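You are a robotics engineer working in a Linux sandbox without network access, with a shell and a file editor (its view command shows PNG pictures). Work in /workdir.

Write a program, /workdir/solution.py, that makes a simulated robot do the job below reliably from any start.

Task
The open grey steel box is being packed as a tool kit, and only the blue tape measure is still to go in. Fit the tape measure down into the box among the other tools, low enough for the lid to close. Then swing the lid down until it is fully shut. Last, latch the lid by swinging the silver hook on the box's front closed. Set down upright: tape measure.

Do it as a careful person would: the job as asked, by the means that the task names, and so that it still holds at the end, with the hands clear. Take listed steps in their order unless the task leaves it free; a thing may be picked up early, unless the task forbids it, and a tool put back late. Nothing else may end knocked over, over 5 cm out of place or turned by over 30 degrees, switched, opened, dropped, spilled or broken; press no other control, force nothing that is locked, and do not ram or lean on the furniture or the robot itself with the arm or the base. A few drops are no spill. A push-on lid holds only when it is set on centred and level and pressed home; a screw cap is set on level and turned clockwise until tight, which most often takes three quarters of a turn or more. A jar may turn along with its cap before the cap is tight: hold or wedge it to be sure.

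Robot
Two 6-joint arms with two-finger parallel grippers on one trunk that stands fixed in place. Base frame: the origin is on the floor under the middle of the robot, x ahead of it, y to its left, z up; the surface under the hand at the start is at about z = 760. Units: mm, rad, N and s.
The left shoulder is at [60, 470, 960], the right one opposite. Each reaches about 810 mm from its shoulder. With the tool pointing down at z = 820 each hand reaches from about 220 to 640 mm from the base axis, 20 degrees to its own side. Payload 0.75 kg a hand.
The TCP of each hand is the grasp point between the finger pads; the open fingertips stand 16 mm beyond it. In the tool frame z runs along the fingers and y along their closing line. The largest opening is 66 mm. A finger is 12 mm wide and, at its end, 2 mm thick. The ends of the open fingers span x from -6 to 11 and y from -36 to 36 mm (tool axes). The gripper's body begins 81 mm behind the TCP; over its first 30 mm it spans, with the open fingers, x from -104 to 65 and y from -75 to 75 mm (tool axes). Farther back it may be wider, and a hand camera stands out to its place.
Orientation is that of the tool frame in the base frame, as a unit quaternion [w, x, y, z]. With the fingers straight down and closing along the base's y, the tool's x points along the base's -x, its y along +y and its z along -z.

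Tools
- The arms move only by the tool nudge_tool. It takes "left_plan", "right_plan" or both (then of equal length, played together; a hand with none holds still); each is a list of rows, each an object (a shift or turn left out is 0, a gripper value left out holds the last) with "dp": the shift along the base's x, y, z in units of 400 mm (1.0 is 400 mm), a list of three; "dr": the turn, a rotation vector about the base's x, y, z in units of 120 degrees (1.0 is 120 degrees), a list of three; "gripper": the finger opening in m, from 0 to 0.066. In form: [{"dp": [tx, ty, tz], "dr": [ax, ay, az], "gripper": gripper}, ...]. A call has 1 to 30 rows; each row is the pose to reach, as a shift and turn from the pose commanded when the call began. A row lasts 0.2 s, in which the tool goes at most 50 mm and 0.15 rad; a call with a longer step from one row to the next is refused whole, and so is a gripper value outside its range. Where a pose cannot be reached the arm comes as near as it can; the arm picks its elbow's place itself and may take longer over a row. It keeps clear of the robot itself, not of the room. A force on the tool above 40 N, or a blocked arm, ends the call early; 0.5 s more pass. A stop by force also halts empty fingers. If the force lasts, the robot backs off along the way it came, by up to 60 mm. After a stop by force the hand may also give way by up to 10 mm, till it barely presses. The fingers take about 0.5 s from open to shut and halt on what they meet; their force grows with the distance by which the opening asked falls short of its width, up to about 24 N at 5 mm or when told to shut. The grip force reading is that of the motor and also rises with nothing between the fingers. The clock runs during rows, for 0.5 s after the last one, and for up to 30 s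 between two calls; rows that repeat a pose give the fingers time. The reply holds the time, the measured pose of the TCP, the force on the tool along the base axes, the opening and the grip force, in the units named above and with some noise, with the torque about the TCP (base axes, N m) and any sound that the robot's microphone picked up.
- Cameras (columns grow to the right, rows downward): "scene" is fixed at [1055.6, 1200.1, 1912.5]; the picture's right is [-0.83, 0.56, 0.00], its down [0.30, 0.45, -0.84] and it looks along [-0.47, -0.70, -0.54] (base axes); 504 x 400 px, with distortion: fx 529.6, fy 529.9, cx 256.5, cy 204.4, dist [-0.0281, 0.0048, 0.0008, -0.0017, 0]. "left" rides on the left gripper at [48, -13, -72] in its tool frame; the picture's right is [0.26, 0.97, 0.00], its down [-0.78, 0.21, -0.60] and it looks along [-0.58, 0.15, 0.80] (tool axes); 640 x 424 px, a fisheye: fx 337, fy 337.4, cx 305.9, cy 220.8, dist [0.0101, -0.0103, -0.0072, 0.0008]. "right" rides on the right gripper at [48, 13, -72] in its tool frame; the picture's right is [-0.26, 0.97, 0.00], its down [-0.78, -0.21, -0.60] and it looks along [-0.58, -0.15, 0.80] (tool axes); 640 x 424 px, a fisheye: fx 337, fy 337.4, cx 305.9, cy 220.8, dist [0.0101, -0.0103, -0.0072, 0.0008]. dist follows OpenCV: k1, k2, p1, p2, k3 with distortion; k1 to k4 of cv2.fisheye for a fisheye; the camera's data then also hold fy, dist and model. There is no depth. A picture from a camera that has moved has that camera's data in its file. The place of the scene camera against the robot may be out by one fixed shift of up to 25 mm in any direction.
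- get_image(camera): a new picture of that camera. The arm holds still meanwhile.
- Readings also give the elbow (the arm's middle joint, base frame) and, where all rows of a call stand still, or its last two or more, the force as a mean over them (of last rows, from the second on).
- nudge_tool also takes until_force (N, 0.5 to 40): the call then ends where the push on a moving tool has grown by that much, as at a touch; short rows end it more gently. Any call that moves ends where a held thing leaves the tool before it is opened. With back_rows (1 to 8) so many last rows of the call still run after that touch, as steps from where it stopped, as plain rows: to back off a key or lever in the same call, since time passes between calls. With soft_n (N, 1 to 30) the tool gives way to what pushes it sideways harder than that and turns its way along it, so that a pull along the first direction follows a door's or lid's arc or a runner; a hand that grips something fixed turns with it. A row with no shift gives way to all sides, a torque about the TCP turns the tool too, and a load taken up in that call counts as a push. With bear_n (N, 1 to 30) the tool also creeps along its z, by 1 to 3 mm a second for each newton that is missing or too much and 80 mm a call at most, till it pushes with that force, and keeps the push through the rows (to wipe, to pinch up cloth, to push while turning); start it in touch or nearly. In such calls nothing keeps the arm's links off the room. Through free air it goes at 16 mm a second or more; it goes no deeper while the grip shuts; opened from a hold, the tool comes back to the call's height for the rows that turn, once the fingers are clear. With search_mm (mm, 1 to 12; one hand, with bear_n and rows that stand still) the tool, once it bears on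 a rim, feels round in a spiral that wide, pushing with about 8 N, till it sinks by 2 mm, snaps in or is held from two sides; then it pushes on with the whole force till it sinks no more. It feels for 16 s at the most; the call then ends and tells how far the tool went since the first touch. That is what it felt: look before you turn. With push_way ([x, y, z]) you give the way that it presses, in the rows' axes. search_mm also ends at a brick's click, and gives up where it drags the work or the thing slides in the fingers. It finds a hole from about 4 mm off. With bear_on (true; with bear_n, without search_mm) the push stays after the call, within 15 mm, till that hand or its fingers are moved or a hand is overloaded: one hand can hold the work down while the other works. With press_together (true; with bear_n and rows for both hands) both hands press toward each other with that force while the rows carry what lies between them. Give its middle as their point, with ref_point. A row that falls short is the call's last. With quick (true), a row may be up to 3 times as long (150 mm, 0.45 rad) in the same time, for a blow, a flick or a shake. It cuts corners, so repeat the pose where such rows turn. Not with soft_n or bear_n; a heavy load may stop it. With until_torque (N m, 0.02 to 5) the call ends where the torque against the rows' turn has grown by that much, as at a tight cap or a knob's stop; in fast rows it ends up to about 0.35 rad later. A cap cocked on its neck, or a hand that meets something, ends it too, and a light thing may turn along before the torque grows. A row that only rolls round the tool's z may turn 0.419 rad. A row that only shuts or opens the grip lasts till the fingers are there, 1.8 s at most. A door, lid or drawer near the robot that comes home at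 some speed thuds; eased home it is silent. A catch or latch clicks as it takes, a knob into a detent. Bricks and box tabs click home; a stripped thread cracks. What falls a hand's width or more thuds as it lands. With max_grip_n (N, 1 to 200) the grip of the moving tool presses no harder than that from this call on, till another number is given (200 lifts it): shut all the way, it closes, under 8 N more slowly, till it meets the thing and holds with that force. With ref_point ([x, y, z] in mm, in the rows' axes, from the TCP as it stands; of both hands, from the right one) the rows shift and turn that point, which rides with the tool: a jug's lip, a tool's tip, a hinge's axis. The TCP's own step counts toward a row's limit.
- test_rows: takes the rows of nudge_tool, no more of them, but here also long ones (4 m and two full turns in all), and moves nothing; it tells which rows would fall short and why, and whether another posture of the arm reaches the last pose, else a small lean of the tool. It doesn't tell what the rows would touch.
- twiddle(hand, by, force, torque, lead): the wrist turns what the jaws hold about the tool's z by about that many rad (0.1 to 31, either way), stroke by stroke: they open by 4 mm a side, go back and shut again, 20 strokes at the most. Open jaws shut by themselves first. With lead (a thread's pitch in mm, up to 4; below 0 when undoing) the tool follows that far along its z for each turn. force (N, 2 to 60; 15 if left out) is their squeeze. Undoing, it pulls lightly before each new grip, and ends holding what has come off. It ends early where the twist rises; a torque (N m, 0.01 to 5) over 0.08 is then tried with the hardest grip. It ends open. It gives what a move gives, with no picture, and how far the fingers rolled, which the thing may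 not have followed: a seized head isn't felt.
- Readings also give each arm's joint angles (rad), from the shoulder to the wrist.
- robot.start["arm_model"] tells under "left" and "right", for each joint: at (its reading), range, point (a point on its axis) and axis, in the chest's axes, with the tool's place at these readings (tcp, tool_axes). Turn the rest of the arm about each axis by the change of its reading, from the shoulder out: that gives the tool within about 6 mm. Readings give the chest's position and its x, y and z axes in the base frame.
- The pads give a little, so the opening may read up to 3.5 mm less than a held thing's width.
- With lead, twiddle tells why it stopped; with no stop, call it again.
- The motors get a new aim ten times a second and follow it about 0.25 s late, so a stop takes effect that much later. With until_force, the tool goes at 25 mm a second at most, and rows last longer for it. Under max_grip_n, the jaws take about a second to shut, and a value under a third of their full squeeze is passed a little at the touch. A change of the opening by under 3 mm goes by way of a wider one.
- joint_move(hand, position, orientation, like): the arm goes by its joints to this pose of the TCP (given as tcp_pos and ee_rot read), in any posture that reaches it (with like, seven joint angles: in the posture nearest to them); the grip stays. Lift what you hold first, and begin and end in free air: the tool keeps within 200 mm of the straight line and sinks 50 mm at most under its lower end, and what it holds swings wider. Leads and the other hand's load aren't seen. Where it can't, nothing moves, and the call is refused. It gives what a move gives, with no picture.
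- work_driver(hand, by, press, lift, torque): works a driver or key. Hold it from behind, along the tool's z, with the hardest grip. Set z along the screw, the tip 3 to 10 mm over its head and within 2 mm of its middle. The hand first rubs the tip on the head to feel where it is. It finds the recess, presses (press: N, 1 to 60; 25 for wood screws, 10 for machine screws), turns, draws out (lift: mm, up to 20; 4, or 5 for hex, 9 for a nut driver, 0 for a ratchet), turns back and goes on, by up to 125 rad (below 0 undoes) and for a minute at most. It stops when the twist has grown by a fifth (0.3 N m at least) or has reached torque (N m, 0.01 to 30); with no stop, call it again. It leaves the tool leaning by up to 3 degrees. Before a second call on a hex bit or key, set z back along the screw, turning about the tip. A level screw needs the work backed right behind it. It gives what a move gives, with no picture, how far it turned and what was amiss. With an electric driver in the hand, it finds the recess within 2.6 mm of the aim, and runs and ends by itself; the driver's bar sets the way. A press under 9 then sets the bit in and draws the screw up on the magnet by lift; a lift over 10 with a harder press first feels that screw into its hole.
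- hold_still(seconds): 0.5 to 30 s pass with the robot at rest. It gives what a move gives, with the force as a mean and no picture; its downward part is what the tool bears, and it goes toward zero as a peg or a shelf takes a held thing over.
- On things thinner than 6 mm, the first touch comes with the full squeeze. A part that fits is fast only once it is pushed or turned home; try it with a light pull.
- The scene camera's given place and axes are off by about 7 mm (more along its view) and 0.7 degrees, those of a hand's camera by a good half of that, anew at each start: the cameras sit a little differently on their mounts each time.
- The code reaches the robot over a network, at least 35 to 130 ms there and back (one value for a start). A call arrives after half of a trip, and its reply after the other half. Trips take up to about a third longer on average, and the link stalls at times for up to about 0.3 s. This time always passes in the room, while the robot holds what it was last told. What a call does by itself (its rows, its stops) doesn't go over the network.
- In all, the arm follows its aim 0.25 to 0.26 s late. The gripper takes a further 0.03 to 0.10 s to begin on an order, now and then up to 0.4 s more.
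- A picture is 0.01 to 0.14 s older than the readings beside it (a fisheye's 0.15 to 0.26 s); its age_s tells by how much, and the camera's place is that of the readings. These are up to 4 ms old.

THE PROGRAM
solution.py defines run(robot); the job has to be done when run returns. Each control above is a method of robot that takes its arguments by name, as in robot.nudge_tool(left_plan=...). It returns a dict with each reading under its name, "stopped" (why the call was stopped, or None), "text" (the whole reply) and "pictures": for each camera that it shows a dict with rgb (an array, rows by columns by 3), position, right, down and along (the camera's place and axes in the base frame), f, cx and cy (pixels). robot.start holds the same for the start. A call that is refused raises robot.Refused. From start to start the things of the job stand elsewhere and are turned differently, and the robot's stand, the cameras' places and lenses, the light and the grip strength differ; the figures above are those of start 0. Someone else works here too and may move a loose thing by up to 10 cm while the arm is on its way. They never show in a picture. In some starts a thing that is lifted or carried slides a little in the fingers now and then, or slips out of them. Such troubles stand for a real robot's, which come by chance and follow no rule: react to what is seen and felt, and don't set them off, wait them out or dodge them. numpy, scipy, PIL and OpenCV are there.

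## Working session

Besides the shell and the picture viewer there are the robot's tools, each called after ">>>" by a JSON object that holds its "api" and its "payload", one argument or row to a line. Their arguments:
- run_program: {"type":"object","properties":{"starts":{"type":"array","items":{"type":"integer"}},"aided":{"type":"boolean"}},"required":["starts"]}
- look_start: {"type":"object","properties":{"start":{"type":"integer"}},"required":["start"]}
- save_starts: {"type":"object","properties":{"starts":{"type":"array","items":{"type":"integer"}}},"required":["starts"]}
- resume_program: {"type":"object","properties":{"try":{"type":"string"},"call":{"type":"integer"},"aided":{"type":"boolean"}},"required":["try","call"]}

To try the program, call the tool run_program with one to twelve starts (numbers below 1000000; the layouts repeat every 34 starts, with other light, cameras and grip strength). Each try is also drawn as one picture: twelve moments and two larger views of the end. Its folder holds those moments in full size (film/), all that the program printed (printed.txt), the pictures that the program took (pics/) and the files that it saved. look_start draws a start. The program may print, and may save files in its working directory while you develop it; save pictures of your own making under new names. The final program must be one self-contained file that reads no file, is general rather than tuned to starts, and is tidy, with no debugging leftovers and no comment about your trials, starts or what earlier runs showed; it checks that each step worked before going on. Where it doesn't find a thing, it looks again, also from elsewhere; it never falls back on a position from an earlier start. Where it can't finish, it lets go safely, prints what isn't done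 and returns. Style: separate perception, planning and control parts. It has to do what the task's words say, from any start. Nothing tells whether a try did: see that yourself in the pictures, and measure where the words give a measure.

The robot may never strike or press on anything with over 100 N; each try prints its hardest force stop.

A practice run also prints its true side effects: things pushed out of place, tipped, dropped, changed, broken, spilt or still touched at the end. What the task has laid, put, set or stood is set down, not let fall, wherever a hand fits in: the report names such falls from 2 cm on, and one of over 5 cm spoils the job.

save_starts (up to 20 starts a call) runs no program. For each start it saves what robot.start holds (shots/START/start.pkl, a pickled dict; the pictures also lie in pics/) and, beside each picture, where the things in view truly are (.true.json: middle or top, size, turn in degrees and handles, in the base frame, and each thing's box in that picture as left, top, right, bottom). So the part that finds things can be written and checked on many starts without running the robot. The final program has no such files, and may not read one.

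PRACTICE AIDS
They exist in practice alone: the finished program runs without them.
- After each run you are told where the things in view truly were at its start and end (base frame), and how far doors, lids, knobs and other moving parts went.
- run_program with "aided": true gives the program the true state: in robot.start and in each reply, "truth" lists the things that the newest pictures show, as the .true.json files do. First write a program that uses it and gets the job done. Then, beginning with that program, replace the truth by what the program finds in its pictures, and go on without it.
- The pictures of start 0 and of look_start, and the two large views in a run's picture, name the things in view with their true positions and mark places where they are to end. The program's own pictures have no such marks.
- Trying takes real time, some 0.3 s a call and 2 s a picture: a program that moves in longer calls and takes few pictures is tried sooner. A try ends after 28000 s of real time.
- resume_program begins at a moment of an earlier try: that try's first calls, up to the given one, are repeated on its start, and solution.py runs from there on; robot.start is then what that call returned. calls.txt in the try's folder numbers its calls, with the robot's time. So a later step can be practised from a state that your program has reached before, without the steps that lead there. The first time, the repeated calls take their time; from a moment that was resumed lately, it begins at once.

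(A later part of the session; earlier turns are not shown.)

>>> {"api": "run_program", "payload": {
  "starts": [114,115,116,117,118,119,120,121,122,123,124,125]
}}

```text
start 114: the program ran to its end; ended at 173 s after 77 calls; force stops 0; side effects: none; picture: runs/038_start114/film.png
truly, at the start (base frame, mm): tape measure middle [359.0, 296.0, 793.0], turned -60.0 degrees; safe box top [370.0, 0.0, 764.0], turned -90.0 degrees; battery box lid middle [518.0, 1.0, 980.0], turned to 105.0 degrees (shut 0.0, open 105.0); battery box hook middle [261.0, -26.0, 857.0], turned to 70.0 degrees (shut 0.0, open 70.0); sanding block middle [350.0, 410.0, 775.0], turned -90.0 degrees
truly, at the end (base frame, mm): battery box lid middle [369.0, 3.0, 904.0], turned to -0.0 degrees (shut 0.0, open 105.0); battery box hook middle [262.0, -4.0, 880.0], turned to 0.0 degrees (shut 0.0, open 70.0); sanding block middle [350.0, 410.0, 775.0], turned -90.0 degrees
truly, parts that move: battery box lid turns from 0 (shut) to 105 (open) degrees: 105 at the start, -0 to 105 on the way, -0 at the end; battery box hook turns from 0 (shut) to 70 (open) degrees: 70 at the start, -0 to 70 on the way, 0 at the end
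The tape measure stands in the box, the lid is shut and the hook is closed.

start 115: the program ran to its end; ended at 182 s after 78 calls; force stops 0; side effects: none; picture: runs/038_start115/film.png
truly, at the start (base frame, mm): tape measure middle [229.0, 280.0, 793.0], turned 125.0 degrees; safe box top [365.0, -66.0, 764.0], turned -87.0 degrees; battery box lid middle [513.0, -57.0, 980.0], turned to 105.0 degrees (shut 0.0, open 105.0); battery box hook middle [258.0, -97.0, 857.0], turned to 70.0 degrees (shut 0.0, open 70.0); sanding block middle [350.0, 360.0, 775.0], turned -90.0 degrees; spinner nut middle [602.0, -339.0, 874.0], turned -134.0 degrees; black propeller middle [611.0, -347.0, 874.0], turned -134.0 degrees; motor bell middle [627.0, -363.0, 874.0], turned to 0.0 degrees (shut 0.0, open 360.0)
truly, at the end (base frame, mm): battery box lid middle [363.0, -64.0, 904.0], turned to -0.0 degrees (shut 0.0, open 105.0); battery box hook middle [257.0, -78.0, 880.0], turned to 0.0 degrees (shut 0.0, open 70.0); sanding block middle [350.0, 360.0, 775.0], turned -90.0 degrees; spinner nut middle [602.0, -339.0, 874.0], turned -134.0 degrees; black propeller middle [611.0, -347.0, 874.0], turned -134.0 degrees; motor bell middle [627.0, -363.0, 874.0], turned to 0.0 degrees (shut 0.0, open 360.0)
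truly, parts that move: battery box lid turns from 0 (shut) to 105 (open) degrees: 105 at the start, -0 to 105 on the way, -0 at the end; battery box hook turns from 0 (shut) to 70 (open) degrees: 70 at the start, -0 to 70 on the way, 0 at the end; motor bell turns from 0 (shut) to 360 (open) degrees: 0 at the start, 0 to 0 on the way, 0 at the end
The tape measure stands in the box, the lid is shut and the hook is closed.

start 116: the program ran to its end; ended at 181 s after 77 calls; force stops 0; side effects: none; picture: runs/038_start116/film.png
truly, at the start (base frame, mm): tape measure middle [330.0, 145.0, 793.0], turned -157.0 degrees; safe box top [395.0, -147.0, 764.0], turned -86.0 degrees; battery box lid middle [542.0, -135.0, 980.0], turned to 105.0 degrees (shut 0.0, open 105.0); battery box hook middle [288.0, -180.0, 857.0], turned to 70.0 degrees (shut 0.0, open 70.0); sanding block middle [400.0, 260.0, 775.0], turned -90.0 degrees
truly, at the end (base frame, mm): battery box lid middle [393.0, -146.0, 904.0], turned to -0.0 degrees (shut 0.0, open 105.0); battery box hook middle [287.0, -162.0, 880.0], turned to 0.0 degrees (shut 0.0, open 70.0)
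truly, parts that move: battery box lid turns from 0 (shut) to 105 (open) degrees: 105 at the start, -0 to 105 on the way, -0 at the end; battery box hook turns from 0 (shut) to 70 (open) degrees: 70 at the start, -0 to 70 on the way, 0 at the end
The tape measure stands in the box, the lid is shut and the hook is closed.

start 117: the program ran to its end; ended at 182 s after 83 calls; force stops 0; side effects: none; picture: runs/038_start117/film.png
truly, at the start (base frame, mm): tape measure middle [353.0, 222.0, 793.0], turned -95.0 degrees; safe box top [392.0, -62.0, 764.0], turned -96.0 degrees; battery box lid middle [539.0, -76.0, 980.0], turned to 105.0 degrees (shut 0.0, open 105.0); battery box hook middle [281.0, -76.0, 857.0], turned to 70.0 degrees (shut 0.0, open 70.0); sanding block middle [400.0, 360.0, 775.0], turned -90.0 degrees
truly, at the end (base frame, mm): battery box lid middle [391.0, -60.0, 904.0], turned to -0.0 degrees (shut 0.0, open 105.0); battery box hook middle [283.0, -57.0, 880.0], turned to 0.0 degrees (shut 0.0, open 70.0); sanding block middle [400.0, 360.0, 775.0], turned -90.0 degrees
truly, parts that move: battery box lid turns from 0 (shut) to 105 (open) degrees: 105 at the start, -0 to 105 on the way, -0 at the end; battery box hook turns from 0 (shut) to 70 (open) degrees: 70 at the start, -0 to 70 on the way, 0 at the end
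The tape measure stands in the box, the lid is shut and the hook is closed.

start 118: the program ran to its end; ended at 184 s after 81 calls; force stops 0; side effects: none; picture: runs/038_start118/film.png
truly, at the start (base frame, mm): tape measure middle [275.0, 349.0, 793.0], turned 81.0 degrees; safe box top [370.0, 0.0, 764.0], turned -90.0 degrees; battery box lid middle [518.0, 1.0, 980.0], turned to 105.0 degrees (shut 0.0, open 105.0); battery box hook middle [261.0, -26.0, 857.0], turned to 70.0 degrees (shut 0.0, open 70.0); sanding block middle [350.0, 410.0, 775.0], turned -90.0 degrees
truly, at the end (base frame, mm): battery box lid middle [369.0, 2.0, 904.0], turned to -0.0 degrees (shut 0.0, open 105.0); battery box hook middle [262.0, -6.0, 880.0], turned to 0.0 degrees (shut 0.0, open 70.0); sanding block middle [350.0, 410.0, 775.0], turned -90.0 degrees
truly, parts that move: battery box lid turns from 0 (shut) to 105 (open) degrees: 105 at the start, -0 to 105 on the way, -0 at the end; battery box hook turns from 0 (shut) to 70 (open) degrees: 70 at the start, -0 to 70 on the way, 0 at the end; hot air switch slides from 0 (shut) to 10 (open) mm: 0 at the start, 0 to 0 on the way, 0 at the end
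The tape measure stands in the box, the lid is shut and the hook is closed.

start 119: the program ran to its end; ended at 178 s after 79 calls; force stops 0; side effects: none; picture: runs/038_start119/film.png
truly, at the start (base frame, mm): tape measure middle [390.0, 275.0, 793.0], turned -36.0 degrees; safe box top [370.0, 0.0, 764.0], turned -90.0 degrees; battery box lid middle [518.0, 1.0, 980.0], turned to 105.0 degrees (shut 0.0, open 105.0); battery box hook middle [261.0, -26.0, 857.0], turned to 70.0 degrees (shut 0.0, open 70.0); sanding block middle [350.0, 410.0, 775.0], turned -90.0 degrees
truly, at the end (base frame, mm): battery box lid middle [369.0, 2.0, 904.0], turned to -0.0 degrees (shut 0.0, open 105.0); battery box hook middle [262.0, -6.0, 880.0], turned to 0.0 degrees (shut 0.0, open 70.0); sanding block middle [350.0, 410.0, 775.0], turned -90.0 degrees
truly, parts that move: battery box lid turns from 0 (shut) to 105 (open) degrees: 105 at the start, -0 to 105 on the way, -0 at the end; battery box hook turns from 0 (shut) to 70 (open) degrees: 70 at the start, -0 to 70 on the way, 0 at the end
The tape measure stands in the box, the lid is shut and the hook is closed.

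start 120: the program ran to its end; ended at 186 s after 84 calls; force stops 0; side effects: none; picture: runs/038_start120/film.png
truly, at the start (base frame, mm): tape measure middle [289.0, 285.0, 793.0], turned -170.0 degrees; safe box top [412.0, -9.0, 764.0], turned -89.0 degrees; battery box lid middle [560.0, -4.0, 980.0], turned to 105.0 degrees (shut 0.0, open 105.0); battery box hook middle [304.0, -37.0, 857.0], turned to 70.0 degrees (shut 0.0, open 70.0); sanding block middle [400.0, 410.0, 775.0], turned -90.0 degrees
truly, at the end (base frame, mm): battery box lid middle [411.0, -5.0, 904.0], turned to -0.0 degrees (shut 0.0, open 105.0); battery box hook middle [304.0, -15.0, 880.0], turned to 0.0 degrees (shut 0.0, open 70.0); sanding block middle [400.0, 410.0, 775.0], turned -90.0 degrees
truly, parts that move: battery box lid turns from 0 (shut) to 105 (open) degrees: 105 at the start, -0 to 105 on the way, -0 at the end; battery box hook turns from 0 (shut) to 70 (open) degrees: 70 at the start, -0 to 70 on the way, 0 at the end
The tape measure stands in the box, the lid is shut and the hook is closed.

start 121: the program ran to its end; ended at 178 s after 80 calls; force stops 0; side effects: none; picture: runs/038_start121/film.png
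truly, at the start (base frame, mm): tape measure middle [308.0, 354.0, 793.0], turned 121.0 degrees; safe box top [411.0, -32.0, 764.0], turned -84.0 degrees; battery box lid middle [558.0, -14.0, 980.0], turned to 105.0 degrees (shut 0.0, open 105.0); battery box hook middle [306.0, -70.0, 857.0], turned to 70.0 degrees (shut 0.0, open 70.0); sanding block middle [400.0, 410.0, 775.0], turned -90.0 degrees
truly, at the end (base frame, mm): battery box lid middle [409.0, -31.0, 904.0], turned to -0.0 degrees (shut 0.0, open 105.0); battery box hook middle [304.0, -52.0, 880.0], turned to 0.0 degrees (shut 0.0, open 70.0); sanding block middle [400.0, 410.0, 775.0], turned -90.0 degrees
truly, parts that move: battery box lid turns from 0 (shut) to 105 (open) degrees: 105 at the start, -0 to 105 on the way, -0 at the end; battery box hook turns from 0 (shut) to 70 (open) degrees: 70 at the start, -0 to 70 on the way, 0 at the end
The tape measure stands in the box, the lid is shut and the hook is closed.

start 122: the program ran to its end; ended at 179 s after 76 calls; force stops 0; side effects: none; picture: runs/038_start122/film.png
truly, at the start (base frame, mm): tape measure middle [367.0, 292.0, 793.0], turned -86.0 degrees; safe box top [370.0, 0.0, 764.0], turned -90.0 degrees; battery box lid middle [518.0, 1.0, 980.0], turned to 105.0 degrees (shut 0.0, open 105.0); battery box hook middle [261.0, -26.0, 857.0], turned to 70.0 degrees (shut 0.0, open 70.0); sanding block middle [350.0, 410.0, 775.0], turned -90.0 degrees
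truly, at the end (base frame, mm): battery box lid middle [369.0, 4.0, 904.0], turned to -0.0 degrees (shut 0.0, open 105.0); battery box hook middle [262.0, -4.0, 880.0], turned to 0.0 degrees (shut 0.0, open 70.0); sanding block middle [350.0, 410.0, 775.0], turned -90.0 degrees
truly, parts that move: battery box lid turns from 0 (shut) to 105 (open) degrees: 105 at the start, -0 to 105 on the way, -0 at the end; battery box hook turns from 0 (shut) to 70 (open) degrees: 70 at the start, -0 to 70 on the way, 0 at the end
The tape measure stands in the box, the lid is shut and the hook is closed.

start 123: the program ran to its end; ended at 182 s after 78 calls; force stops 0; side effects: none; picture: runs/038_start123/film.png
truly, at the start (base frame, mm): tape measure middle [334.0, 234.0, 793.0], turned -3.0 degrees; safe box top [370.0, -50.0, 764.0], turned -90.0 degrees; battery box lid middle [518.0, -49.0, 980.0], turned to 105.0 degrees (shut 0.0, open 105.0); battery box hook middle [261.0, -76.0, 857.0], turned to 70.0 degrees (shut 0.0, open 70.0); sanding block middle [350.0, 360.0, 775.0], turned -90.0 degrees; black propeller middle [611.0, -347.0, 874.0], turned -134.0 degrees; motor bell middle [627.0, -363.0, 874.0], turned to 0.0 degrees (shut 0.0, open 360.0)
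truly, at the end (base frame, mm): battery box lid middle [368.0, -49.0, 904.0], turned to -0.0 degrees (shut 0.0, open 105.0); battery box hook middle [261.0, -57.0, 880.0], turned to 0.0 degrees (shut 0.0, open 70.0); sanding block middle [350.0, 360.0, 775.0], turned -90.0 degrees; black propeller middle [611.0, -347.0, 874.0], turned -134.0 degrees; motor bell middle [627.0, -363.0, 874.0], turned to 0.0 degrees (shut 0.0, open 360.0)
truly, parts that move: battery box lid turns from 0 (shut) to 105 (open) degrees: 105 at the start, -0 to 105 on the way, -0 at the end; battery box hook turns from 0 (shut) to 70 (open) degrees: 70 at the start, -0 to 70 on the way, 0 at the end; motor bell turns from 0 (shut) to 360 (open) degrees: 0 at the start, 0 to 0 on the way, 0 at the end
The tape measure stands in the box, the lid is shut and the hook is closed.

start 124: the program ran to its end; ended at 181 s after 80 calls; force stops 0; side effects: none; picture: runs/038_start124/film.png
truly, at the start (base frame, mm): tape measure middle [313.0, 151.0, 793.0], turned 65.0 degrees; safe box top [370.0, -100.0, 764.0], turned -90.0 degrees; battery box lid middle [518.0, -99.0, 980.0], turned to 105.0 degrees (shut 0.0, open 105.0); battery box hook middle [261.0, -126.0, 857.0], turned to 70.0 degrees (shut 0.0, open 70.0); sanding block middle [350.0, 310.0, 775.0], turned -90.0 degrees; spinner nut middle [602.0, -389.0, 874.0], turned -134.0 degrees; black propeller middle [611.0, -397.0, 874.0], turned -134.0 degrees; motor bell middle [627.0, -413.0, 874.0], turned to 0.0 degrees (shut 0.0, open 360.0)
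truly, at the end (base frame, mm): battery box lid middle [368.0, -98.0, 904.0], turned to -0.0 degrees (shut 0.0, open 105.0); battery box hook middle [261.0, -107.0, 880.0], turned to 0.0 degrees (shut 0.0, open 70.0); spinner nut middle [602.0, -389.0, 874.0], turned -134.0 degrees; black propeller middle [611.0, -397.0, 874.0], turned -134.0 degrees; sanding block middle [350.0, 310.0, 775.0], turned -90.0 degrees; motor bell middle [627.0, -413.0, 874.0], turned to 0.0 degrees (shut 0.0, open 360.0)
truly, parts that move: battery box lid turns from 0 (shut) to 105 (open) degrees: 105 at the start, -0 to 105 on the way, -0 at the end; battery box hook turns from 0 (shut) to 70 (open) degrees: 70 at the start, -0 to 70 on the way, 0 at the end; motor bell turns from 0 (shut) to 360 (open) degrees: 0 at the start, 0 to 0 on the way, 0 at the end
The tape measure stands in the box, the lid is shut and the hook is closed.

start 125: the program ran to its end; ended at 176 s after 77 calls; force stops 0; side effects: none; picture: runs/038_start125/film.png
truly, at the start (base frame, mm): tape measure middle [413.0, 345.0, 793.0], turned -64.0 degrees; safe box top [387.0, 51.0, 764.0], turned -90.0 degrees; battery box lid middle [535.0, 54.0, 980.0], turned to 105.0 degrees (shut 0.0, open 105.0); battery box hook middle [279.0, 24.0, 857.0], turned to 70.0 degrees (shut 0.0, open 70.0); sanding block middle [400.0, 460.0, 775.0], turned -90.0 degrees
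truly, at the end (base frame, mm): battery box lid middle [386.0, 54.0, 904.0], turned to -0.0 degrees (shut 0.0, open 105.0); battery box hook middle [279.0, 45.0, 880.0], turned to 0.0 degrees (shut 0.0, open 70.0); sanding block middle [400.0, 460.0, 775.0], turned -90.0 degrees
truly, parts that move: battery box lid turns from 0 (shut) to 105 (open) degrees: 105 at the start, -0 to 105 on the way, -0 at the end; battery box hook turns from 0 (shut) to 70 (open) degrees: 70 at the start, -0 to 70 on the way, 0 at the end
The tape measure stands in the box, the lid is shut and the hook is closed.
```

View /workdir/runs/038_start114/film.png

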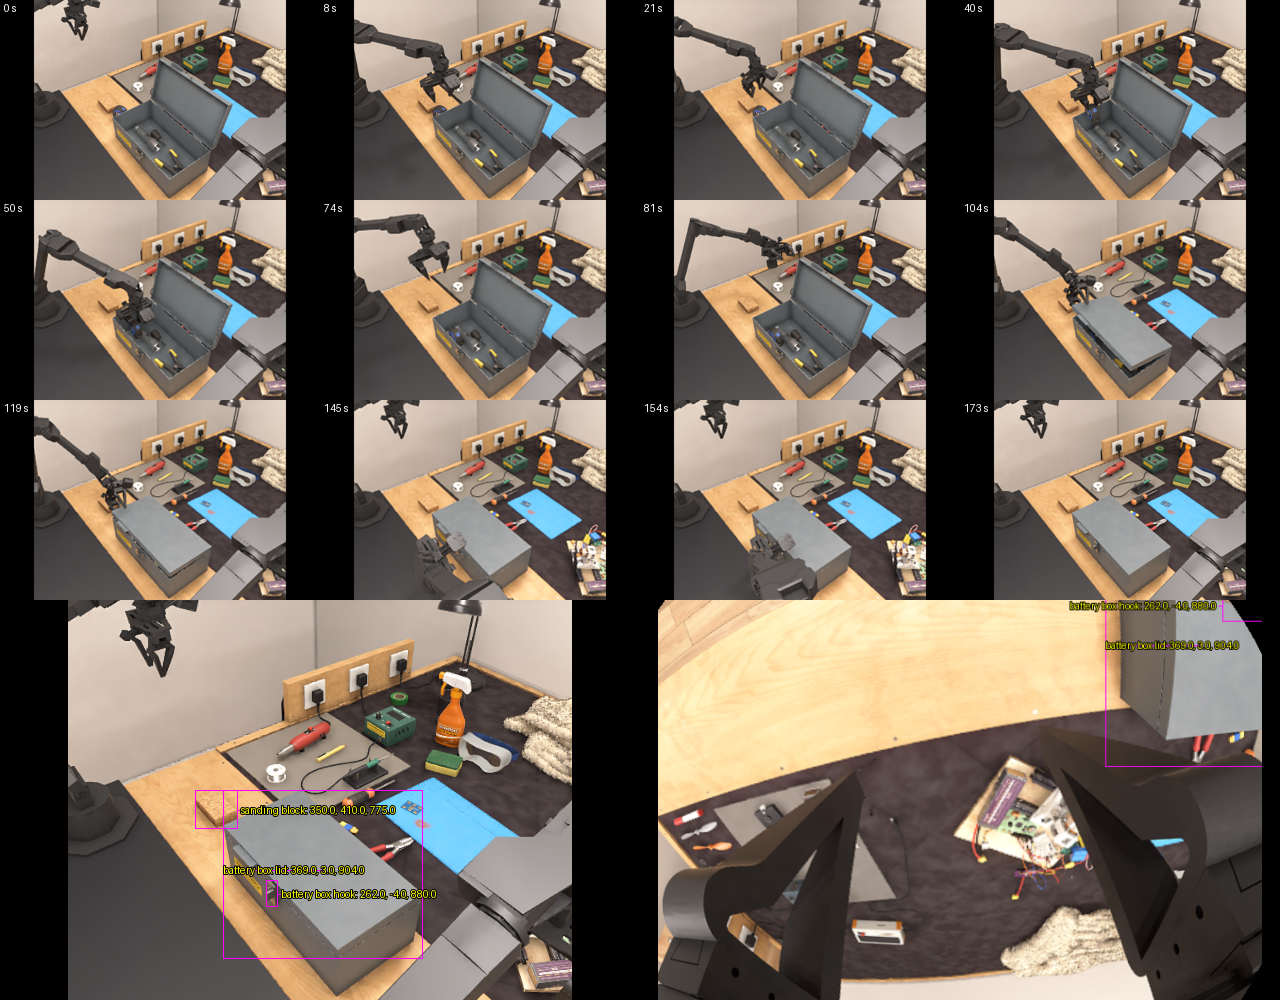

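```bash
cd /workdir && ls runs/038_start114 runs/038_start114/pics | head -80; for d in runs/038_start*; do echo "$d: $(cat $d/printed.txt | tr '\n' '|')"; done; sed -n 1,90p runs/038_start114/calls.txt | cut -c1-140
```

```text
runs/038_start114:
calls.txt
film
film.png
pics
printed.txt
solution.py

runs/038_start114/pics:
000_left.json
000_left.png
000_right.json
000_right.png
000_scene.json
000_scene.png
001_scene.json
001_scene.png
004_scene.json
004_scene.png
005_left.json
005_left.png
008_left.json
008_left.png
012_left.json
012_left.png
014_left.json
014_left.png
020_left.json
020_left.png
025_scene.json
025_scene.png
026_left.json
026_left.png
030_left.json
030_left.png
033_left.json
033_left.png
044_left.json
044_left.png
050_scene.json
050_scene.png
051_left.json
051_left.png
054_left.json
054_left.png
062_left.json
062_left.png
078_left.json
078_left.png
083_scene.json
083_scene.png
084_right.json
084_right.png
087_right.json
087_right.png
096_right.json
096_right.png
runs/038_start114: The tape measure stands in the box, the lid is shut and the hook is closed.|
runs/038_start115: The tape measure stands in the box, the lid is shut and the hook is closed.|
runs/038_start116: The tape measure stands in the box, the lid is shut and the hook is closed.|
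runs/038_start117: The tape measure stands in the box, the lid is shut and the hook is closed.|
runs/038_start118: The tape measure stands in the box, the lid is shut and the hook is closed.|
runs/038_start119: The tape measure stands in the box, the lid is shut and the hook is closed.|
runs/038_start120: The tape measure stands in the box, the lid is shut and the hook is closed.|
runs/038_start121: The tape measure stands in the box, the lid is shut and the hook is closed.|
runs/038_start122: The tape measure stands in the box, the lid is shut and the hook is closed.|
runs/038_start123: The tape measure stands in the box, the lid is shut and the hook is closed.|
runs/038_start124: The tape measure stands in the box, the lid is shut and the hook is closed.|
runs/038_start125: The tape measure stands in the box, the lid is shut and the hook is closed.|
1 2.1 s get_image
2 8.1 s nudge_tool
3 8.1 s get_image
4 10.3 s get_image
5 15.1 s nudge_tool
6 15.1 s get_image
7 21.0 s nudge_tool
8 22.0 s nudge_tool
9 22.0 s get_image
10 25.9 s nudge_tool
11 26.0 s get_image
12 28.4 s nudge_tool
13 30.4 s nudge_tool
14 31.6 s nudge_tool
15 32.8 s nudge_tool
16 32.8 s get_image
17 35.7 s nudge_tool
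18 37.2 s nudge_tool
19 39.7 s nudge_tool
20 39.8 s get_image
21 41.7 s get_image
22 44.9 s nudge_tool
23 46.4 s nudge_tool
24 46.4 s get_image
25 50.2 s nudge_tool
26 50.2 s get_image
27 53.9 s nudge_tool
28 54.8 s nudge_tool
29 55.8 s nudge_tool
30 56.8 s nudge_tool
31 57.9 s nudge_tool
32 60.7 s nudge_tool
33 61.9 s nudge_tool
34 63.3 s nudge_tool
35 63.4 s get_image
36 73.6 s nudge_tool
37 79.8 s nudge_tool
38 81.2 s nudge_tool
39 81.2 s get_image
40 83.2 s get_image
41 86.4 s nudge_tool
42 86.5 s get_image
43 89.3 s nudge_tool
44 90.5 s nudge_tool
45 96.5 s nudge_tool
46 97.7 s nudge_tool
47 103.5 s nudge_tool
48 103.5 s get_image
49 112.1 s nudge_tool
50 113.0 s nudge_tool
51 114.0 s nudge_tool
52 115.0 s nudge_tool
53 115.9 s nudge_tool
54 116.9 s nudge_tool
55 117.9 s nudge_tool
56 118.8 s nudge_tool
57 119.8 s nudge_tool
58 120.8 s nudge_tool
59 126.0 s nudge_tool
60 128.0 s nudge_tool
61 128.0 s get_image
62 135.0 s nudge_tool
63 144.6 s nudge_tool
64 144.7 s get_image
65 146.3 s get_image
66 150.8 s nudge_tool
67 151.7 s nudge_tool
68 151.8 s get_image
69 154.3 s nudge_tool
70 155.3 s nudge_tool
71 156.3 s nudge_tool
72 158.2 s nudge_tool
73 163.0 s nudge_tool
74 165.4 s nudge_tool
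75 165.5 s get_image
76 168.1 s nudge_tool
77 172.6 s nudge_tool
```

```bash
cd /workdir && cat > dev/sheet.py <<'EOF'
import sys,glob,re,json,cv2,numpy as np
run=sys.argv[1]
tiles=[]
for d in sorted(glob.glob(f'/workdir/runs/{run}_start*')):
    pics=sorted(glob.glob(d+'/pics/*.png'))
    names=[p.split('/')[-1][:-4] for p in pics]
    # last scene picture is taken before the hook; the one before it is taken before the lid
    sc=[i for i,n in enumerate(names) if n.endswith('scene')]
    k=sc[-2]
    lefts=[i for i,n in enumerate(names[:k]) if n.endswith('left')]
    im=cv2.imread(pics[lefts[-2]])
    im=cv2.resize(im,(426,283))
    cv2.putText(im,d.split('start')[-1]+' '+names[lefts[-2]],(5,20),0,0.6,(0,255,255),2)
    tiles.append(im)
while len(tiles)%3: tiles.append(np.zeros_like(tiles[0]))
cv2.imwrite('/workdir/viz/a.png',np.vstack([np.hstack(tiles[i:i+3]) for i in range(0,len(tiles),3)]))
EOF
python3 dev/sheet.py 038
```

```text
(no output)
```

View /workdir/viz/a.png

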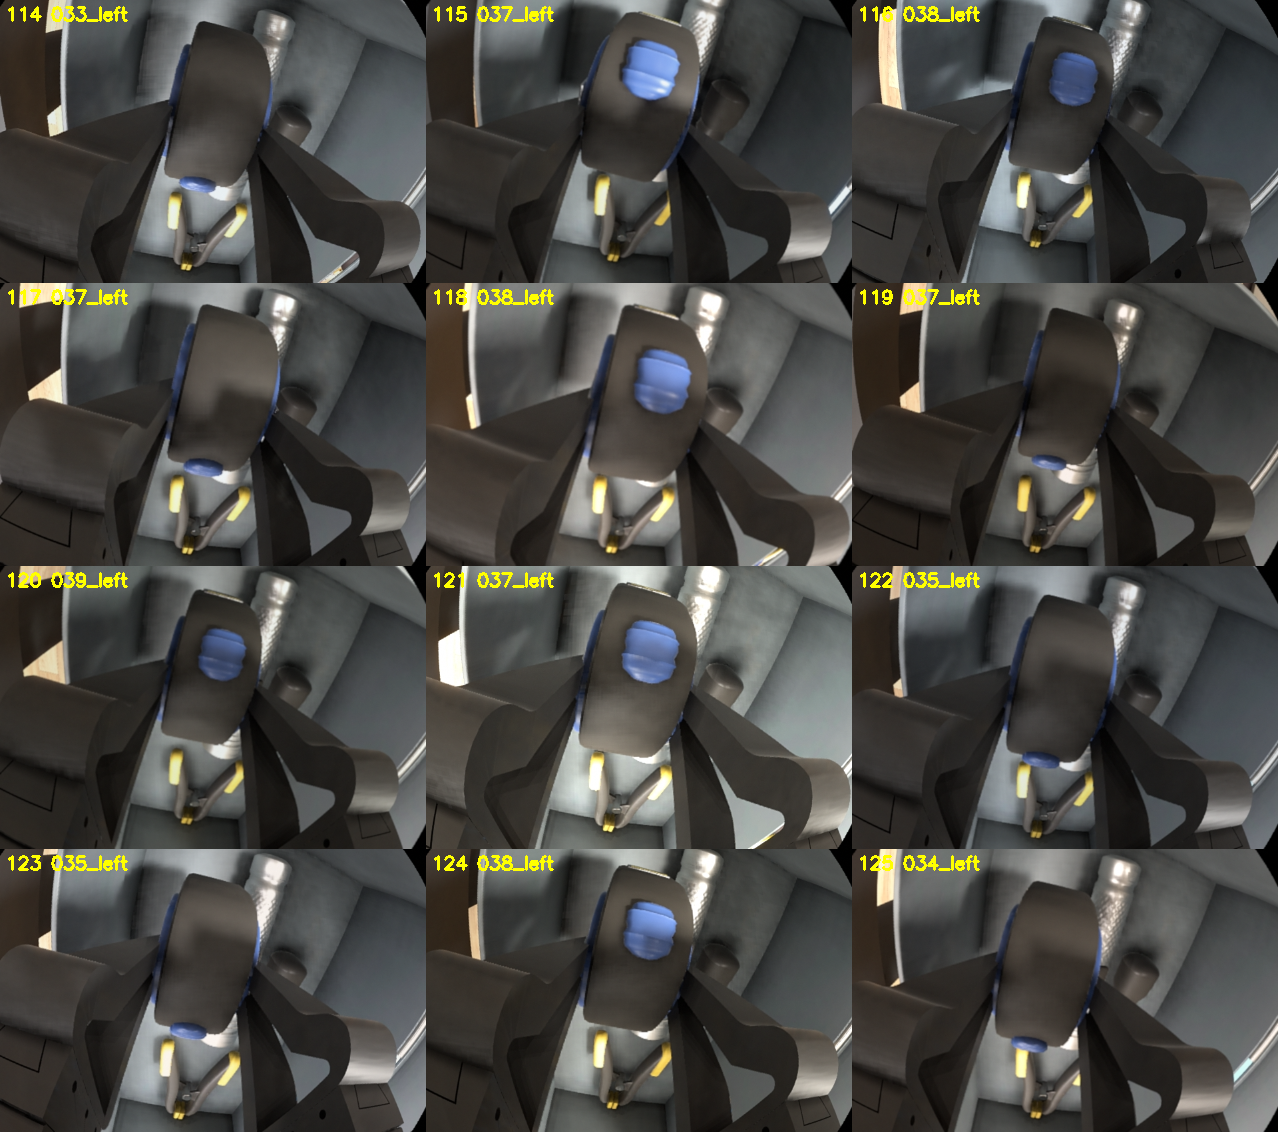

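```bash
cd /workdir && sed -i 's/lefts\[-2\]/lefts[-1]/g' dev/sheet.py && python3 dev/sheet.py 038
```

```text
(no output)
```

View /workdir/viz/a.png

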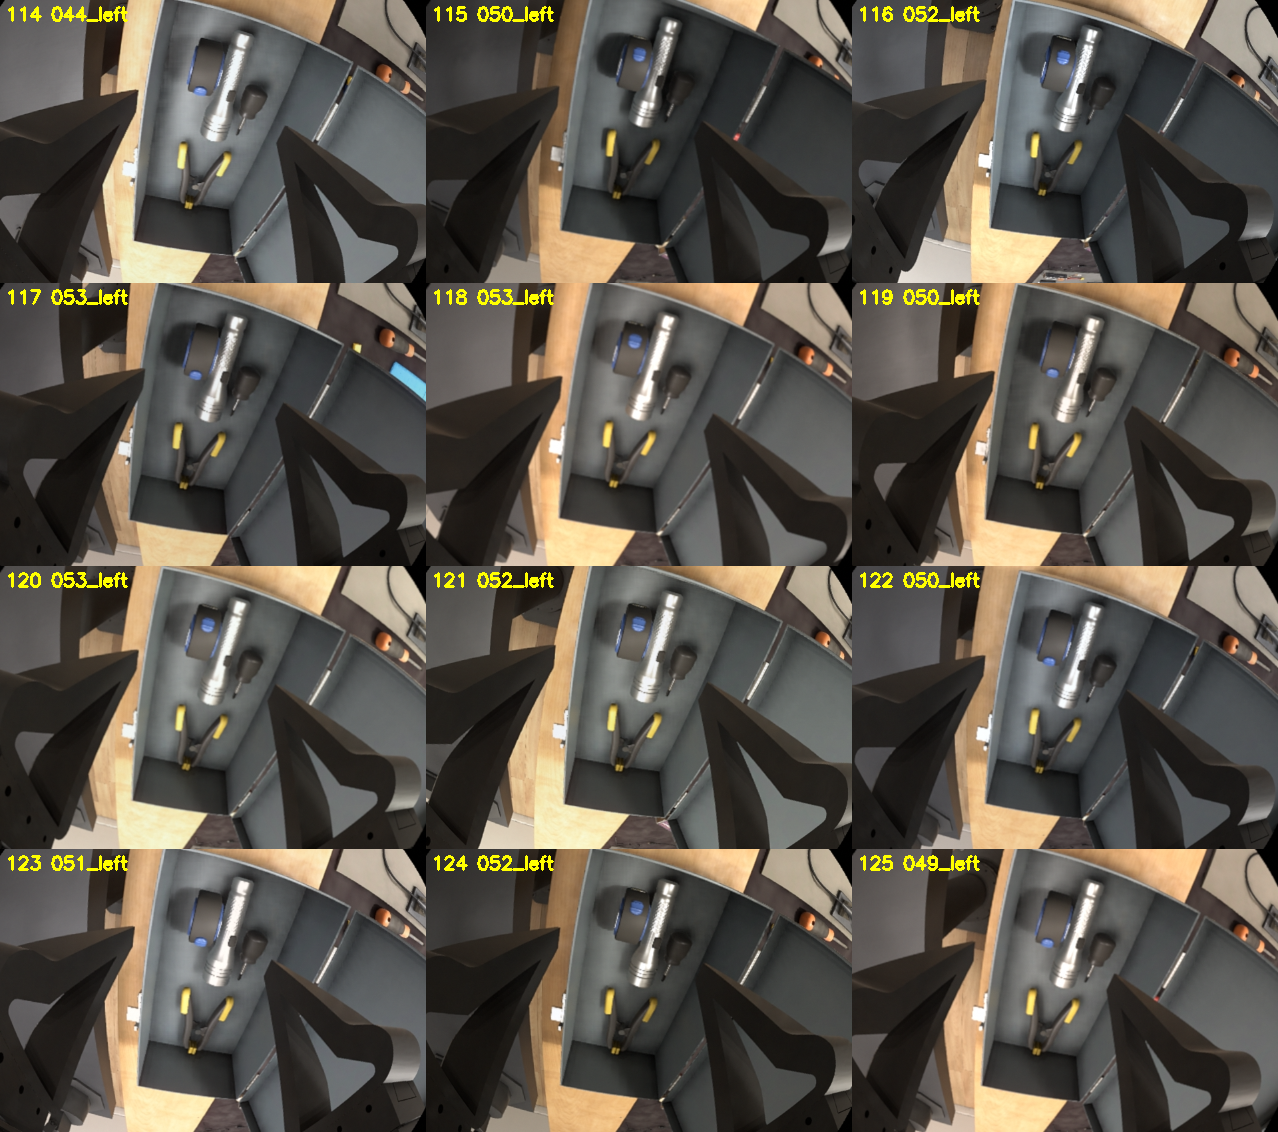

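>>> {"api": "run_program", "payload": {
  "starts": [126,127,128,129,130,131,132,133,134,135,136,137]
}}

```text
start 126: the program ran to its end; ended at 181 s after 77 calls; force stops 0; side effects: none; picture: runs/039_start126/film.png
truly, at the start (base frame, mm): tape measure middle [308.0, 168.0, 793.0], turned 5.0 degrees; safe box top [386.0, -142.0, 764.0], turned -95.0 degrees; battery box lid middle [533.0, -152.0, 980.0], turned to 105.0 degrees (shut 0.0, open 105.0); battery box hook middle [276.0, -159.0, 857.0], turned to 70.0 degrees (shut 0.0, open 70.0); sanding block middle [400.0, 260.0, 775.0], turned -90.0 degrees
truly, at the end (base frame, mm): battery box lid middle [384.0, -140.0, 904.0], turned to -0.0 degrees (shut 0.0, open 105.0); battery box hook middle [277.0, -141.0, 880.0], turned to 0.0 degrees (shut 0.0, open 70.0)
truly, parts that move: battery box lid turns from 0 (shut) to 105 (open) degrees: 105 at the start, -0 to 105 on the way, -0 at the end; battery box hook turns from 0 (shut) to 70 (open) degrees: 70 at the start, -0 to 70 on the way, 0 at the end
The tape measure stands in the box, the lid is shut and the hook is closed.

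start 127: the program ran to its end; ended at 220 s after 97 calls; force stops 0; side effects: none; picture: runs/039_start127/film.png
truly, at the start (base frame, mm): tape measure middle [410.0, 176.0, 793.0], turned 148.0 degrees; safe box top [308.0, -130.0, 764.0], turned -90.0 degrees; battery box lid middle [456.0, -129.0, 980.0], turned to 105.0 degrees (shut 0.0, open 105.0); battery box hook middle [199.0, -156.0, 857.0], turned to 70.0 degrees (shut 0.0, open 70.0); sanding block middle [350.0, 310.0, 775.0], turned -90.0 degrees; black propeller middle [611.0, -397.0, 874.0], turned -134.0 degrees; motor bell middle [627.0, -413.0, 874.0], turned to 0.0 degrees (shut 0.0, open 360.0); spring clamp middle [330.0, -236.0, 776.0], turned -90.0 degrees
truly, at the end (base frame, mm): battery box lid middle [308.0, -127.0, 904.0], turned to -0.0 degrees (shut 0.0, open 105.0); battery box hook middle [201.0, -135.0, 880.0], turned to 0.0 degrees (shut 0.0, open 70.0); black propeller middle [611.0, -397.0, 874.0], turned -134.0 degrees; sanding block middle [350.0, 310.0, 775.0], turned -90.0 degrees; motor bell middle [627.0, -413.0, 874.0], turned to 0.0 degrees (shut 0.0, open 360.0)
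truly, parts that move: battery box lid turns from 0 (shut) to 105 (open) degrees: 105 at the start, -0 to 105 on the way, -0 at the end; battery box hook turns from 0 (shut) to 70 (open) degrees: 70 at the start, -0 to 70 on the way, 0 at the end; motor bell turns from 0 (shut) to 360 (open) degrees: 0 at the start, 0 to 0 on the way, 0 at the end
Looking again: the tape measure slipped out of the fingers.
The tape measure stands in the box, the lid is shut and the hook is closed.

start 128: the program ran to its end; ended at 188 s after 72 calls; force stops 0; side effects: none; picture: runs/039_start128/film.png
truly, at the start (base frame, mm): tape measure middle [493.0, 205.0, 793.0], turned 97.0 degrees; safe box top [385.0, -105.0, 764.0], turned -85.0 degrees; battery box lid middle [532.0, -92.0, 980.0], turned to 105.0 degrees (shut 0.0, open 105.0); battery box hook middle [279.0, -139.0, 857.0], turned to 70.0 degrees (shut 0.0, open 70.0); sanding block middle [400.0, 260.0, 775.0], turned -90.0 degrees
truly, at the end (base frame, mm): battery box lid middle [383.0, -104.0, 904.0], turned to -0.0 degrees (shut 0.0, open 105.0); battery box hook middle [277.0, -121.0, 880.0], turned to 0.0 degrees (shut 0.0, open 70.0)
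truly, parts that move: battery box lid turns from 0 (shut) to 105 (open) degrees: 105 at the start, -0 to 105 on the way, -0 at the end; battery box hook turns from 0 (shut) to 70 (open) degrees: 70 at the start, -0 to 70 on the way, 0 at the end; hot air switch slides from 0 (shut) to 10 (open) mm: 0 at the start, 0 to 0 on the way, 0 at the end
The tape measure stands in the box, the lid is shut and the hook is closed.

start 129: the program ran to its end; ended at 19 s after 9 calls; force stops 0; side effects: none; picture: runs/039_start129/film.png
truly, at the start (base frame, mm): tape measure middle [472.0, 302.0, 793.0], turned -107.0 degrees; safe box top [395.0, -68.0, 764.0], turned -92.0 degrees; battery box lid middle [543.0, -71.0, 980.0], turned to 105.0 degrees (shut 0.0, open 105.0); battery box hook middle [286.0, -91.0, 857.0], turned to 70.0 degrees (shut 0.0, open 70.0); sanding block middle [400.0, 410.0, 775.0], turned -90.0 degrees
truly, at the end (base frame, mm): tape measure middle [472.0, 302.0, 793.0], turned -107.0 degrees; safe box top [395.0, -68.0, 764.0], turned -92.0 degrees; battery box lid middle [543.0, -71.0, 980.0], turned to 105.0 degrees (shut 0.0, open 105.0); battery box hook middle [286.0, -91.0, 857.0], turned to 70.0 degrees (shut 0.0, open 70.0); torch middle [398.0, 22.0, 786.0], turned -92.0 degrees; steel battery box middle [395.0, -68.0, 821.0], turned -92.0 degrees; stubby screwdriver middle [440.0, -14.0, 780.0], turned -92.0 degrees; spring clamp middle [414.0, -175.0, 776.0], turned -92.0 degrees; pliers middle [635.0, 17.0, 768.0], turned -8.0 degrees; plug adapter middle [631.0, 147.0, 764.0], turned -75.0 degrees; sanding block middle [400.0, 410.0, 775.0], turned -90.0 degrees
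truly, parts that move: battery box lid turns from 0 (shut) to 105 (open) degrees: 105 at the start, 105 to 105 on the way, 105 at the end; battery box hook turns from 0 (shut) to 70 (open) degrees: 70 at the start, 70 to 70 on the way, 70 at the end
Stopped: a pose is out of the left arm's reach. Not done: standing the tape measure in the box, shutting the lid, latching the hook.

start 130: the program ran to its end; ended at 170 s after 76 calls; force stops 0; side effects: none; picture: runs/039_start130/film.png
truly, at the start (base frame, mm): tape measure middle [284.0, 396.0, 793.0], turned 101.0 degrees; safe box top [320.0, 68.0, 764.0], turned -95.0 degrees; battery box lid middle [467.0, 57.0, 980.0], turned to 105.0 degrees (shut 0.0, open 105.0); battery box hook middle [210.0, 52.0, 857.0], turned to 70.0 degrees (shut 0.0, open 70.0); sanding block middle [350.0, 460.0, 775.0], turned -90.0 degrees
truly, at the end (base frame, mm): battery box lid middle [320.0, 74.0, 904.0], turned to -0.0 degrees (shut 0.0, open 105.0); battery box hook middle [213.0, 76.0, 880.0], turned to 0.0 degrees (shut 0.0, open 70.0); sanding block middle [350.0, 460.0, 775.0], turned -90.0 degrees
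truly, parts that move: battery box lid turns from 0 (shut) to 105 (open) degrees: 105 at the start, -0 to 105 on the way, -0 at the end; battery box hook turns from 0 (shut) to 70 (open) degrees: 70 at the start, -0 to 70 on the way, 0 at the end
The tape measure stands in the box, the lid is shut and the hook is closed.

start 131: the program ran to its end; ended at 189 s after 78 calls; force stops 0; side effects: none; picture: runs/039_start131/film.png
truly, at the start (base frame, mm): tape measure middle [256.0, 171.0, 793.0], turned 18.0 degrees; safe box top [370.0, -100.0, 764.0], turned -90.0 degrees; battery box lid middle [518.0, -99.0, 980.0], turned to 105.0 degrees (shut 0.0, open 105.0); battery box hook middle [261.0, -126.0, 857.0], turned to 70.0 degrees (shut 0.0, open 70.0); sanding block middle [350.0, 310.0, 775.0], turned -90.0 degrees; black propeller middle [611.0, -397.0, 874.0], turned -134.0 degrees; motor bell middle [627.0, -413.0, 874.0], turned to 0.0 degrees (shut 0.0, open 360.0)
truly, at the end (base frame, mm): battery box lid middle [368.0, -99.0, 904.0], turned to -0.0 degrees (shut 0.0, open 105.0); battery box hook middle [261.0, -107.0, 880.0], turned to 0.0 degrees (shut 0.0, open 70.0); black propeller middle [611.0, -397.0, 874.0], turned -134.0 degrees; sanding block middle [350.0, 310.0, 775.0], turned -90.0 degrees; motor bell middle [627.0, -413.0, 874.0], turned to 0.0 degrees (shut 0.0, open 360.0)
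truly, parts that move: battery box lid turns from 0 (shut) to 105 (open) degrees: 105 at the start, -0 to 105 on the way, -0 at the end; battery box hook turns from 0 (shut) to 70 (open) degrees: 70 at the start, -0 to 70 on the way, 0 at the end; motor bell turns from 0 (shut) to 360 (open) degrees: 0 at the start, 0 to 0 on the way, 0 at the end
The tape measure stands in the box, the lid is shut and the hook is closed.

start 132: the program ran to its end; ended at 190 s after 81 calls; force stops 0; side effects: none; picture: runs/039_start132/film.png
truly, at the start (base frame, mm): tape measure middle [281.0, 257.0, 793.0], turned 12.0 degrees; safe box top [345.0, -136.0, 764.0], turned -84.0 degrees; battery box lid middle [492.0, -119.0, 980.0], turned to 105.0 degrees (shut 0.0, open 105.0); battery box hook middle [240.0, -173.0, 857.0], turned to 70.0 degrees (shut 0.0, open 70.0); sanding block middle [350.0, 360.0, 775.0], turned -90.0 degrees; spinner nut middle [602.0, -339.0, 874.0], turned -134.0 degrees; black propeller middle [611.0, -347.0, 874.0], turned -134.0 degrees; motor bell middle [627.0, -363.0, 874.0], turned to 0.0 degrees (shut 0.0, open 360.0)
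truly, at the end (base frame, mm): battery box lid middle [343.0, -135.0, 904.0], turned to -0.0 degrees (shut 0.0, open 105.0); battery box hook middle [238.0, -154.0, 880.0], turned to 0.0 degrees (shut 0.0, open 70.0); sanding block middle [350.0, 360.0, 775.0], turned -90.0 degrees; spinner nut middle [602.0, -339.0, 874.0], turned -134.0 degrees; black propeller middle [611.0, -347.0, 874.0], turned -134.0 degrees; motor bell middle [627.0, -363.0, 874.0], turned to 0.0 degrees (shut 0.0, open 360.0)
truly, parts that move: battery box lid turns from 0 (shut) to 105 (open) degrees: 105 at the start, -0 to 105 on the way, -0 at the end; battery box hook turns from 0 (shut) to 70 (open) degrees: 70 at the start, -0 to 70 on the way, 0 at the end; motor bell turns from 0 (shut) to 360 (open) degrees: 0 at the start, 0 to 0 on the way, 0 at the end
The tape measure stands in the box, the lid is shut and the hook is closed.

start 133: the program ran to its end; ended at 188 s after 81 calls; force stops 0; side effects: none; picture: runs/039_start133/film.png
truly, at the start (base frame, mm): tape measure middle [289.0, 160.0, 793.0], turned 48.0 degrees; safe box top [370.0, -100.0, 764.0], turned -90.0 degrees; battery box lid middle [518.0, -99.0, 980.0], turned to 105.0 degrees (shut 0.0, open 105.0); battery box hook middle [261.0, -126.0, 857.0], turned to 70.0 degrees (shut 0.0, open 70.0); sanding block middle [350.0, 310.0, 775.0], turned -90.0 degrees; black propeller middle [611.0, -397.0, 874.0], turned -134.0 degrees; motor bell middle [627.0, -413.0, 874.0], turned to 0.0 degrees (shut 0.0, open 360.0)
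truly, at the end (base frame, mm): battery box lid middle [368.0, -99.0, 904.0], turned to -0.0 degrees (shut 0.0, open 105.0); battery box hook middle [261.0, -107.0, 880.0], turned to 0.0 degrees (shut 0.0, open 70.0); sanding block middle [350.0, 310.0, 775.0], turned -90.0 degrees; black propeller middle [611.0, -397.0, 874.0], turned -134.0 degrees; motor bell middle [627.0, -413.0, 874.0], turned to 0.0 degrees (shut 0.0, open 360.0)
truly, parts that move: battery box lid turns from 0 (shut) to 105 (open) degrees: 105 at the start, -0 to 105 on the way, -0 at the end; battery box hook turns from 0 (shut) to 70 (open) degrees: 70 at the start, -0 to 70 on the way, 0 at the end; motor bell turns from 0 (shut) to 360 (open) degrees: 0 at the start, 0 to 0 on the way, 0 at the end
The tape measure stands in the box, the lid is shut and the hook is closed.

start 134: the program ran to its end; ended at 174 s after 76 calls; force stops 0; side effects: none; picture: runs/039_start134/film.png
truly, at the start (base frame, mm): tape measure middle [268.0, 290.0, 793.0], turned 130.0 degrees; safe box top [370.0, 0.0, 764.0], turned -90.0 degrees; battery box lid middle [518.0, 1.0, 980.0], turned to 105.0 degrees (shut 0.0, open 105.0); battery box hook middle [261.0, -26.0, 857.0], turned to 70.0 degrees (shut 0.0, open 70.0); sanding block middle [350.0, 410.0, 775.0], turned -90.0 degrees
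truly, at the end (base frame, mm): battery box lid middle [369.0, 3.0, 904.0], turned to -0.0 degrees (shut 0.0, open 105.0); battery box hook middle [262.0, -5.0, 880.0], turned to 0.0 degrees (shut 0.0, open 70.0); sanding block middle [350.0, 410.0, 775.0], turned -90.0 degrees
truly, parts that move: battery box lid turns from 0 (shut) to 105 (open) degrees: 105 at the start, -0 to 105 on the way, -0 at the end; battery box hook turns from 0 (shut) to 70 (open) degrees: 70 at the start, -0 to 70 on the way, 0 at the end
The tape measure stands in the box, the lid is shut and the hook is closed.

start 135: the program ran to its end; ended at 187 s after 81 calls; force stops 0; side effects: none; picture: runs/039_start135/film.png
truly, at the start (base frame, mm): tape measure middle [263.0, 147.0, 793.0], turned -20.0 degrees; safe box top [370.0, -100.0, 764.0], turned -90.0 degrees; battery box lid middle [518.0, -99.0, 980.0], turned to 105.0 degrees (shut 0.0, open 105.0); battery box hook middle [261.0, -126.0, 857.0], turned to 70.0 degrees (shut 0.0, open 70.0); sanding block middle [350.0, 310.0, 775.0], turned -90.0 degrees; black propeller middle [611.0, -397.0, 874.0], turned -134.0 degrees; motor bell middle [627.0, -413.0, 874.0], turned to 0.0 degrees (shut 0.0, open 360.0)
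truly, at the end (base frame, mm): battery box lid middle [368.0, -99.0, 904.0], turned to -0.0 degrees (shut 0.0, open 105.0); battery box hook middle [261.0, -107.0, 880.0], turned to 0.0 degrees (shut 0.0, open 70.0); sanding block middle [350.0, 310.0, 775.0], turned -90.0 degrees; black propeller middle [611.0, -397.0, 874.0], turned -134.0 degrees; motor bell middle [627.0, -413.0, 874.0], turned to 0.0 degrees (shut 0.0, open 360.0)
truly, parts that move: battery box lid turns from 0 (shut) to 105 (open) degrees: 105 at the start, -0 to 105 on the way, -0 at the end; battery box hook turns from 0 (shut) to 70 (open) degrees: 70 at the start, -0 to 70 on the way, 0 at the end; motor bell turns from 0 (shut) to 360 (open) degrees: 0 at the start, 0 to 0 on the way, 0 at the end
The tape measure stands in the box, the lid is shut and the hook is closed.

start 136: the program ran to its end; ended at 180 s after 78 calls; force stops 0; side effects: none; picture: runs/039_start136/film.png
truly, at the start (base frame, mm): tape measure middle [352.0, 261.0, 793.0], turned 120.0 degrees; safe box top [420.0, 0.0, 764.0], turned -90.0 degrees; battery box lid middle [568.0, 1.0, 980.0], turned to 105.0 degrees (shut 0.0, open 105.0); battery box hook middle [311.0, -26.0, 857.0], turned to 70.0 degrees (shut 0.0, open 70.0); sanding block middle [400.0, 410.0, 775.0], turned -90.0 degrees
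truly, at the end (base frame, mm): battery box lid middle [418.0, 1.0, 904.0], turned to -0.0 degrees (shut 0.0, open 105.0); battery box hook middle [311.0, -7.0, 880.0], turned to 0.0 degrees (shut 0.0, open 70.0); sanding block middle [400.0, 410.0, 775.0], turned -90.0 degrees
truly, parts that move: battery box lid turns from 0 (shut) to 105 (open) degrees: 105 at the start, -0 to 105 on the way, -0 at the end; battery box hook turns from 0 (shut) to 70 (open) degrees: 70 at the start, -0 to 70 on the way, 0 at the end
The tape measure stands in the box, the lid is shut and the hook is closed.

start 137: the program ran to its end; ended at 182 s after 76 calls; force stops 0; side effects: none; picture: runs/039_start137/film.png
truly, at the start (base frame, mm): tape measure middle [386.0, 187.0, 793.0], turned 1.0 degrees; safe box top [351.0, -73.0, 764.0], turned -93.0 degrees; battery box lid middle [499.0, -80.0, 980.0], turned to 105.0 degrees (shut 0.0, open 105.0); battery box hook middle [241.0, -93.0, 857.0], turned to 70.0 degrees (shut 0.0, open 70.0); sanding block middle [350.0, 310.0, 775.0], turned -90.0 degrees; black propeller middle [611.0, -397.0, 874.0], turned -134.0 degrees; motor bell middle [627.0, -413.0, 874.0], turned to 0.0 degrees (shut 0.0, open 360.0)
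truly, at the end (base frame, mm): battery box lid middle [350.0, -70.0, 904.0], turned to -0.0 degrees (shut 0.0, open 105.0); battery box hook middle [242.0, -72.0, 880.0], turned to 0.0 degrees (shut 0.0, open 70.0); sanding block middle [350.0, 310.0, 775.0], turned -90.0 degrees; black propeller middle [611.0, -397.0, 874.0], turned -134.0 degrees; motor bell middle [627.0, -413.0, 874.0], turned to 0.0 degrees (shut 0.0, open 360.0)
truly, parts that move: battery box lid turns from 0 (shut) to 105 (open) degrees: 105 at the start, -0 to 105 on the way, -0 at the end; battery box hook turns from 0 (shut) to 70 (open) degrees: 70 at the start, -0 to 70 on the way, 0 at the end; motor bell turns from 0 (shut) to 360 (open) degrees: 0 at the start, 0 to 0 on the way, 0 at the end
The tape measure stands in the box, the lid is shut and the hook is closed.
```

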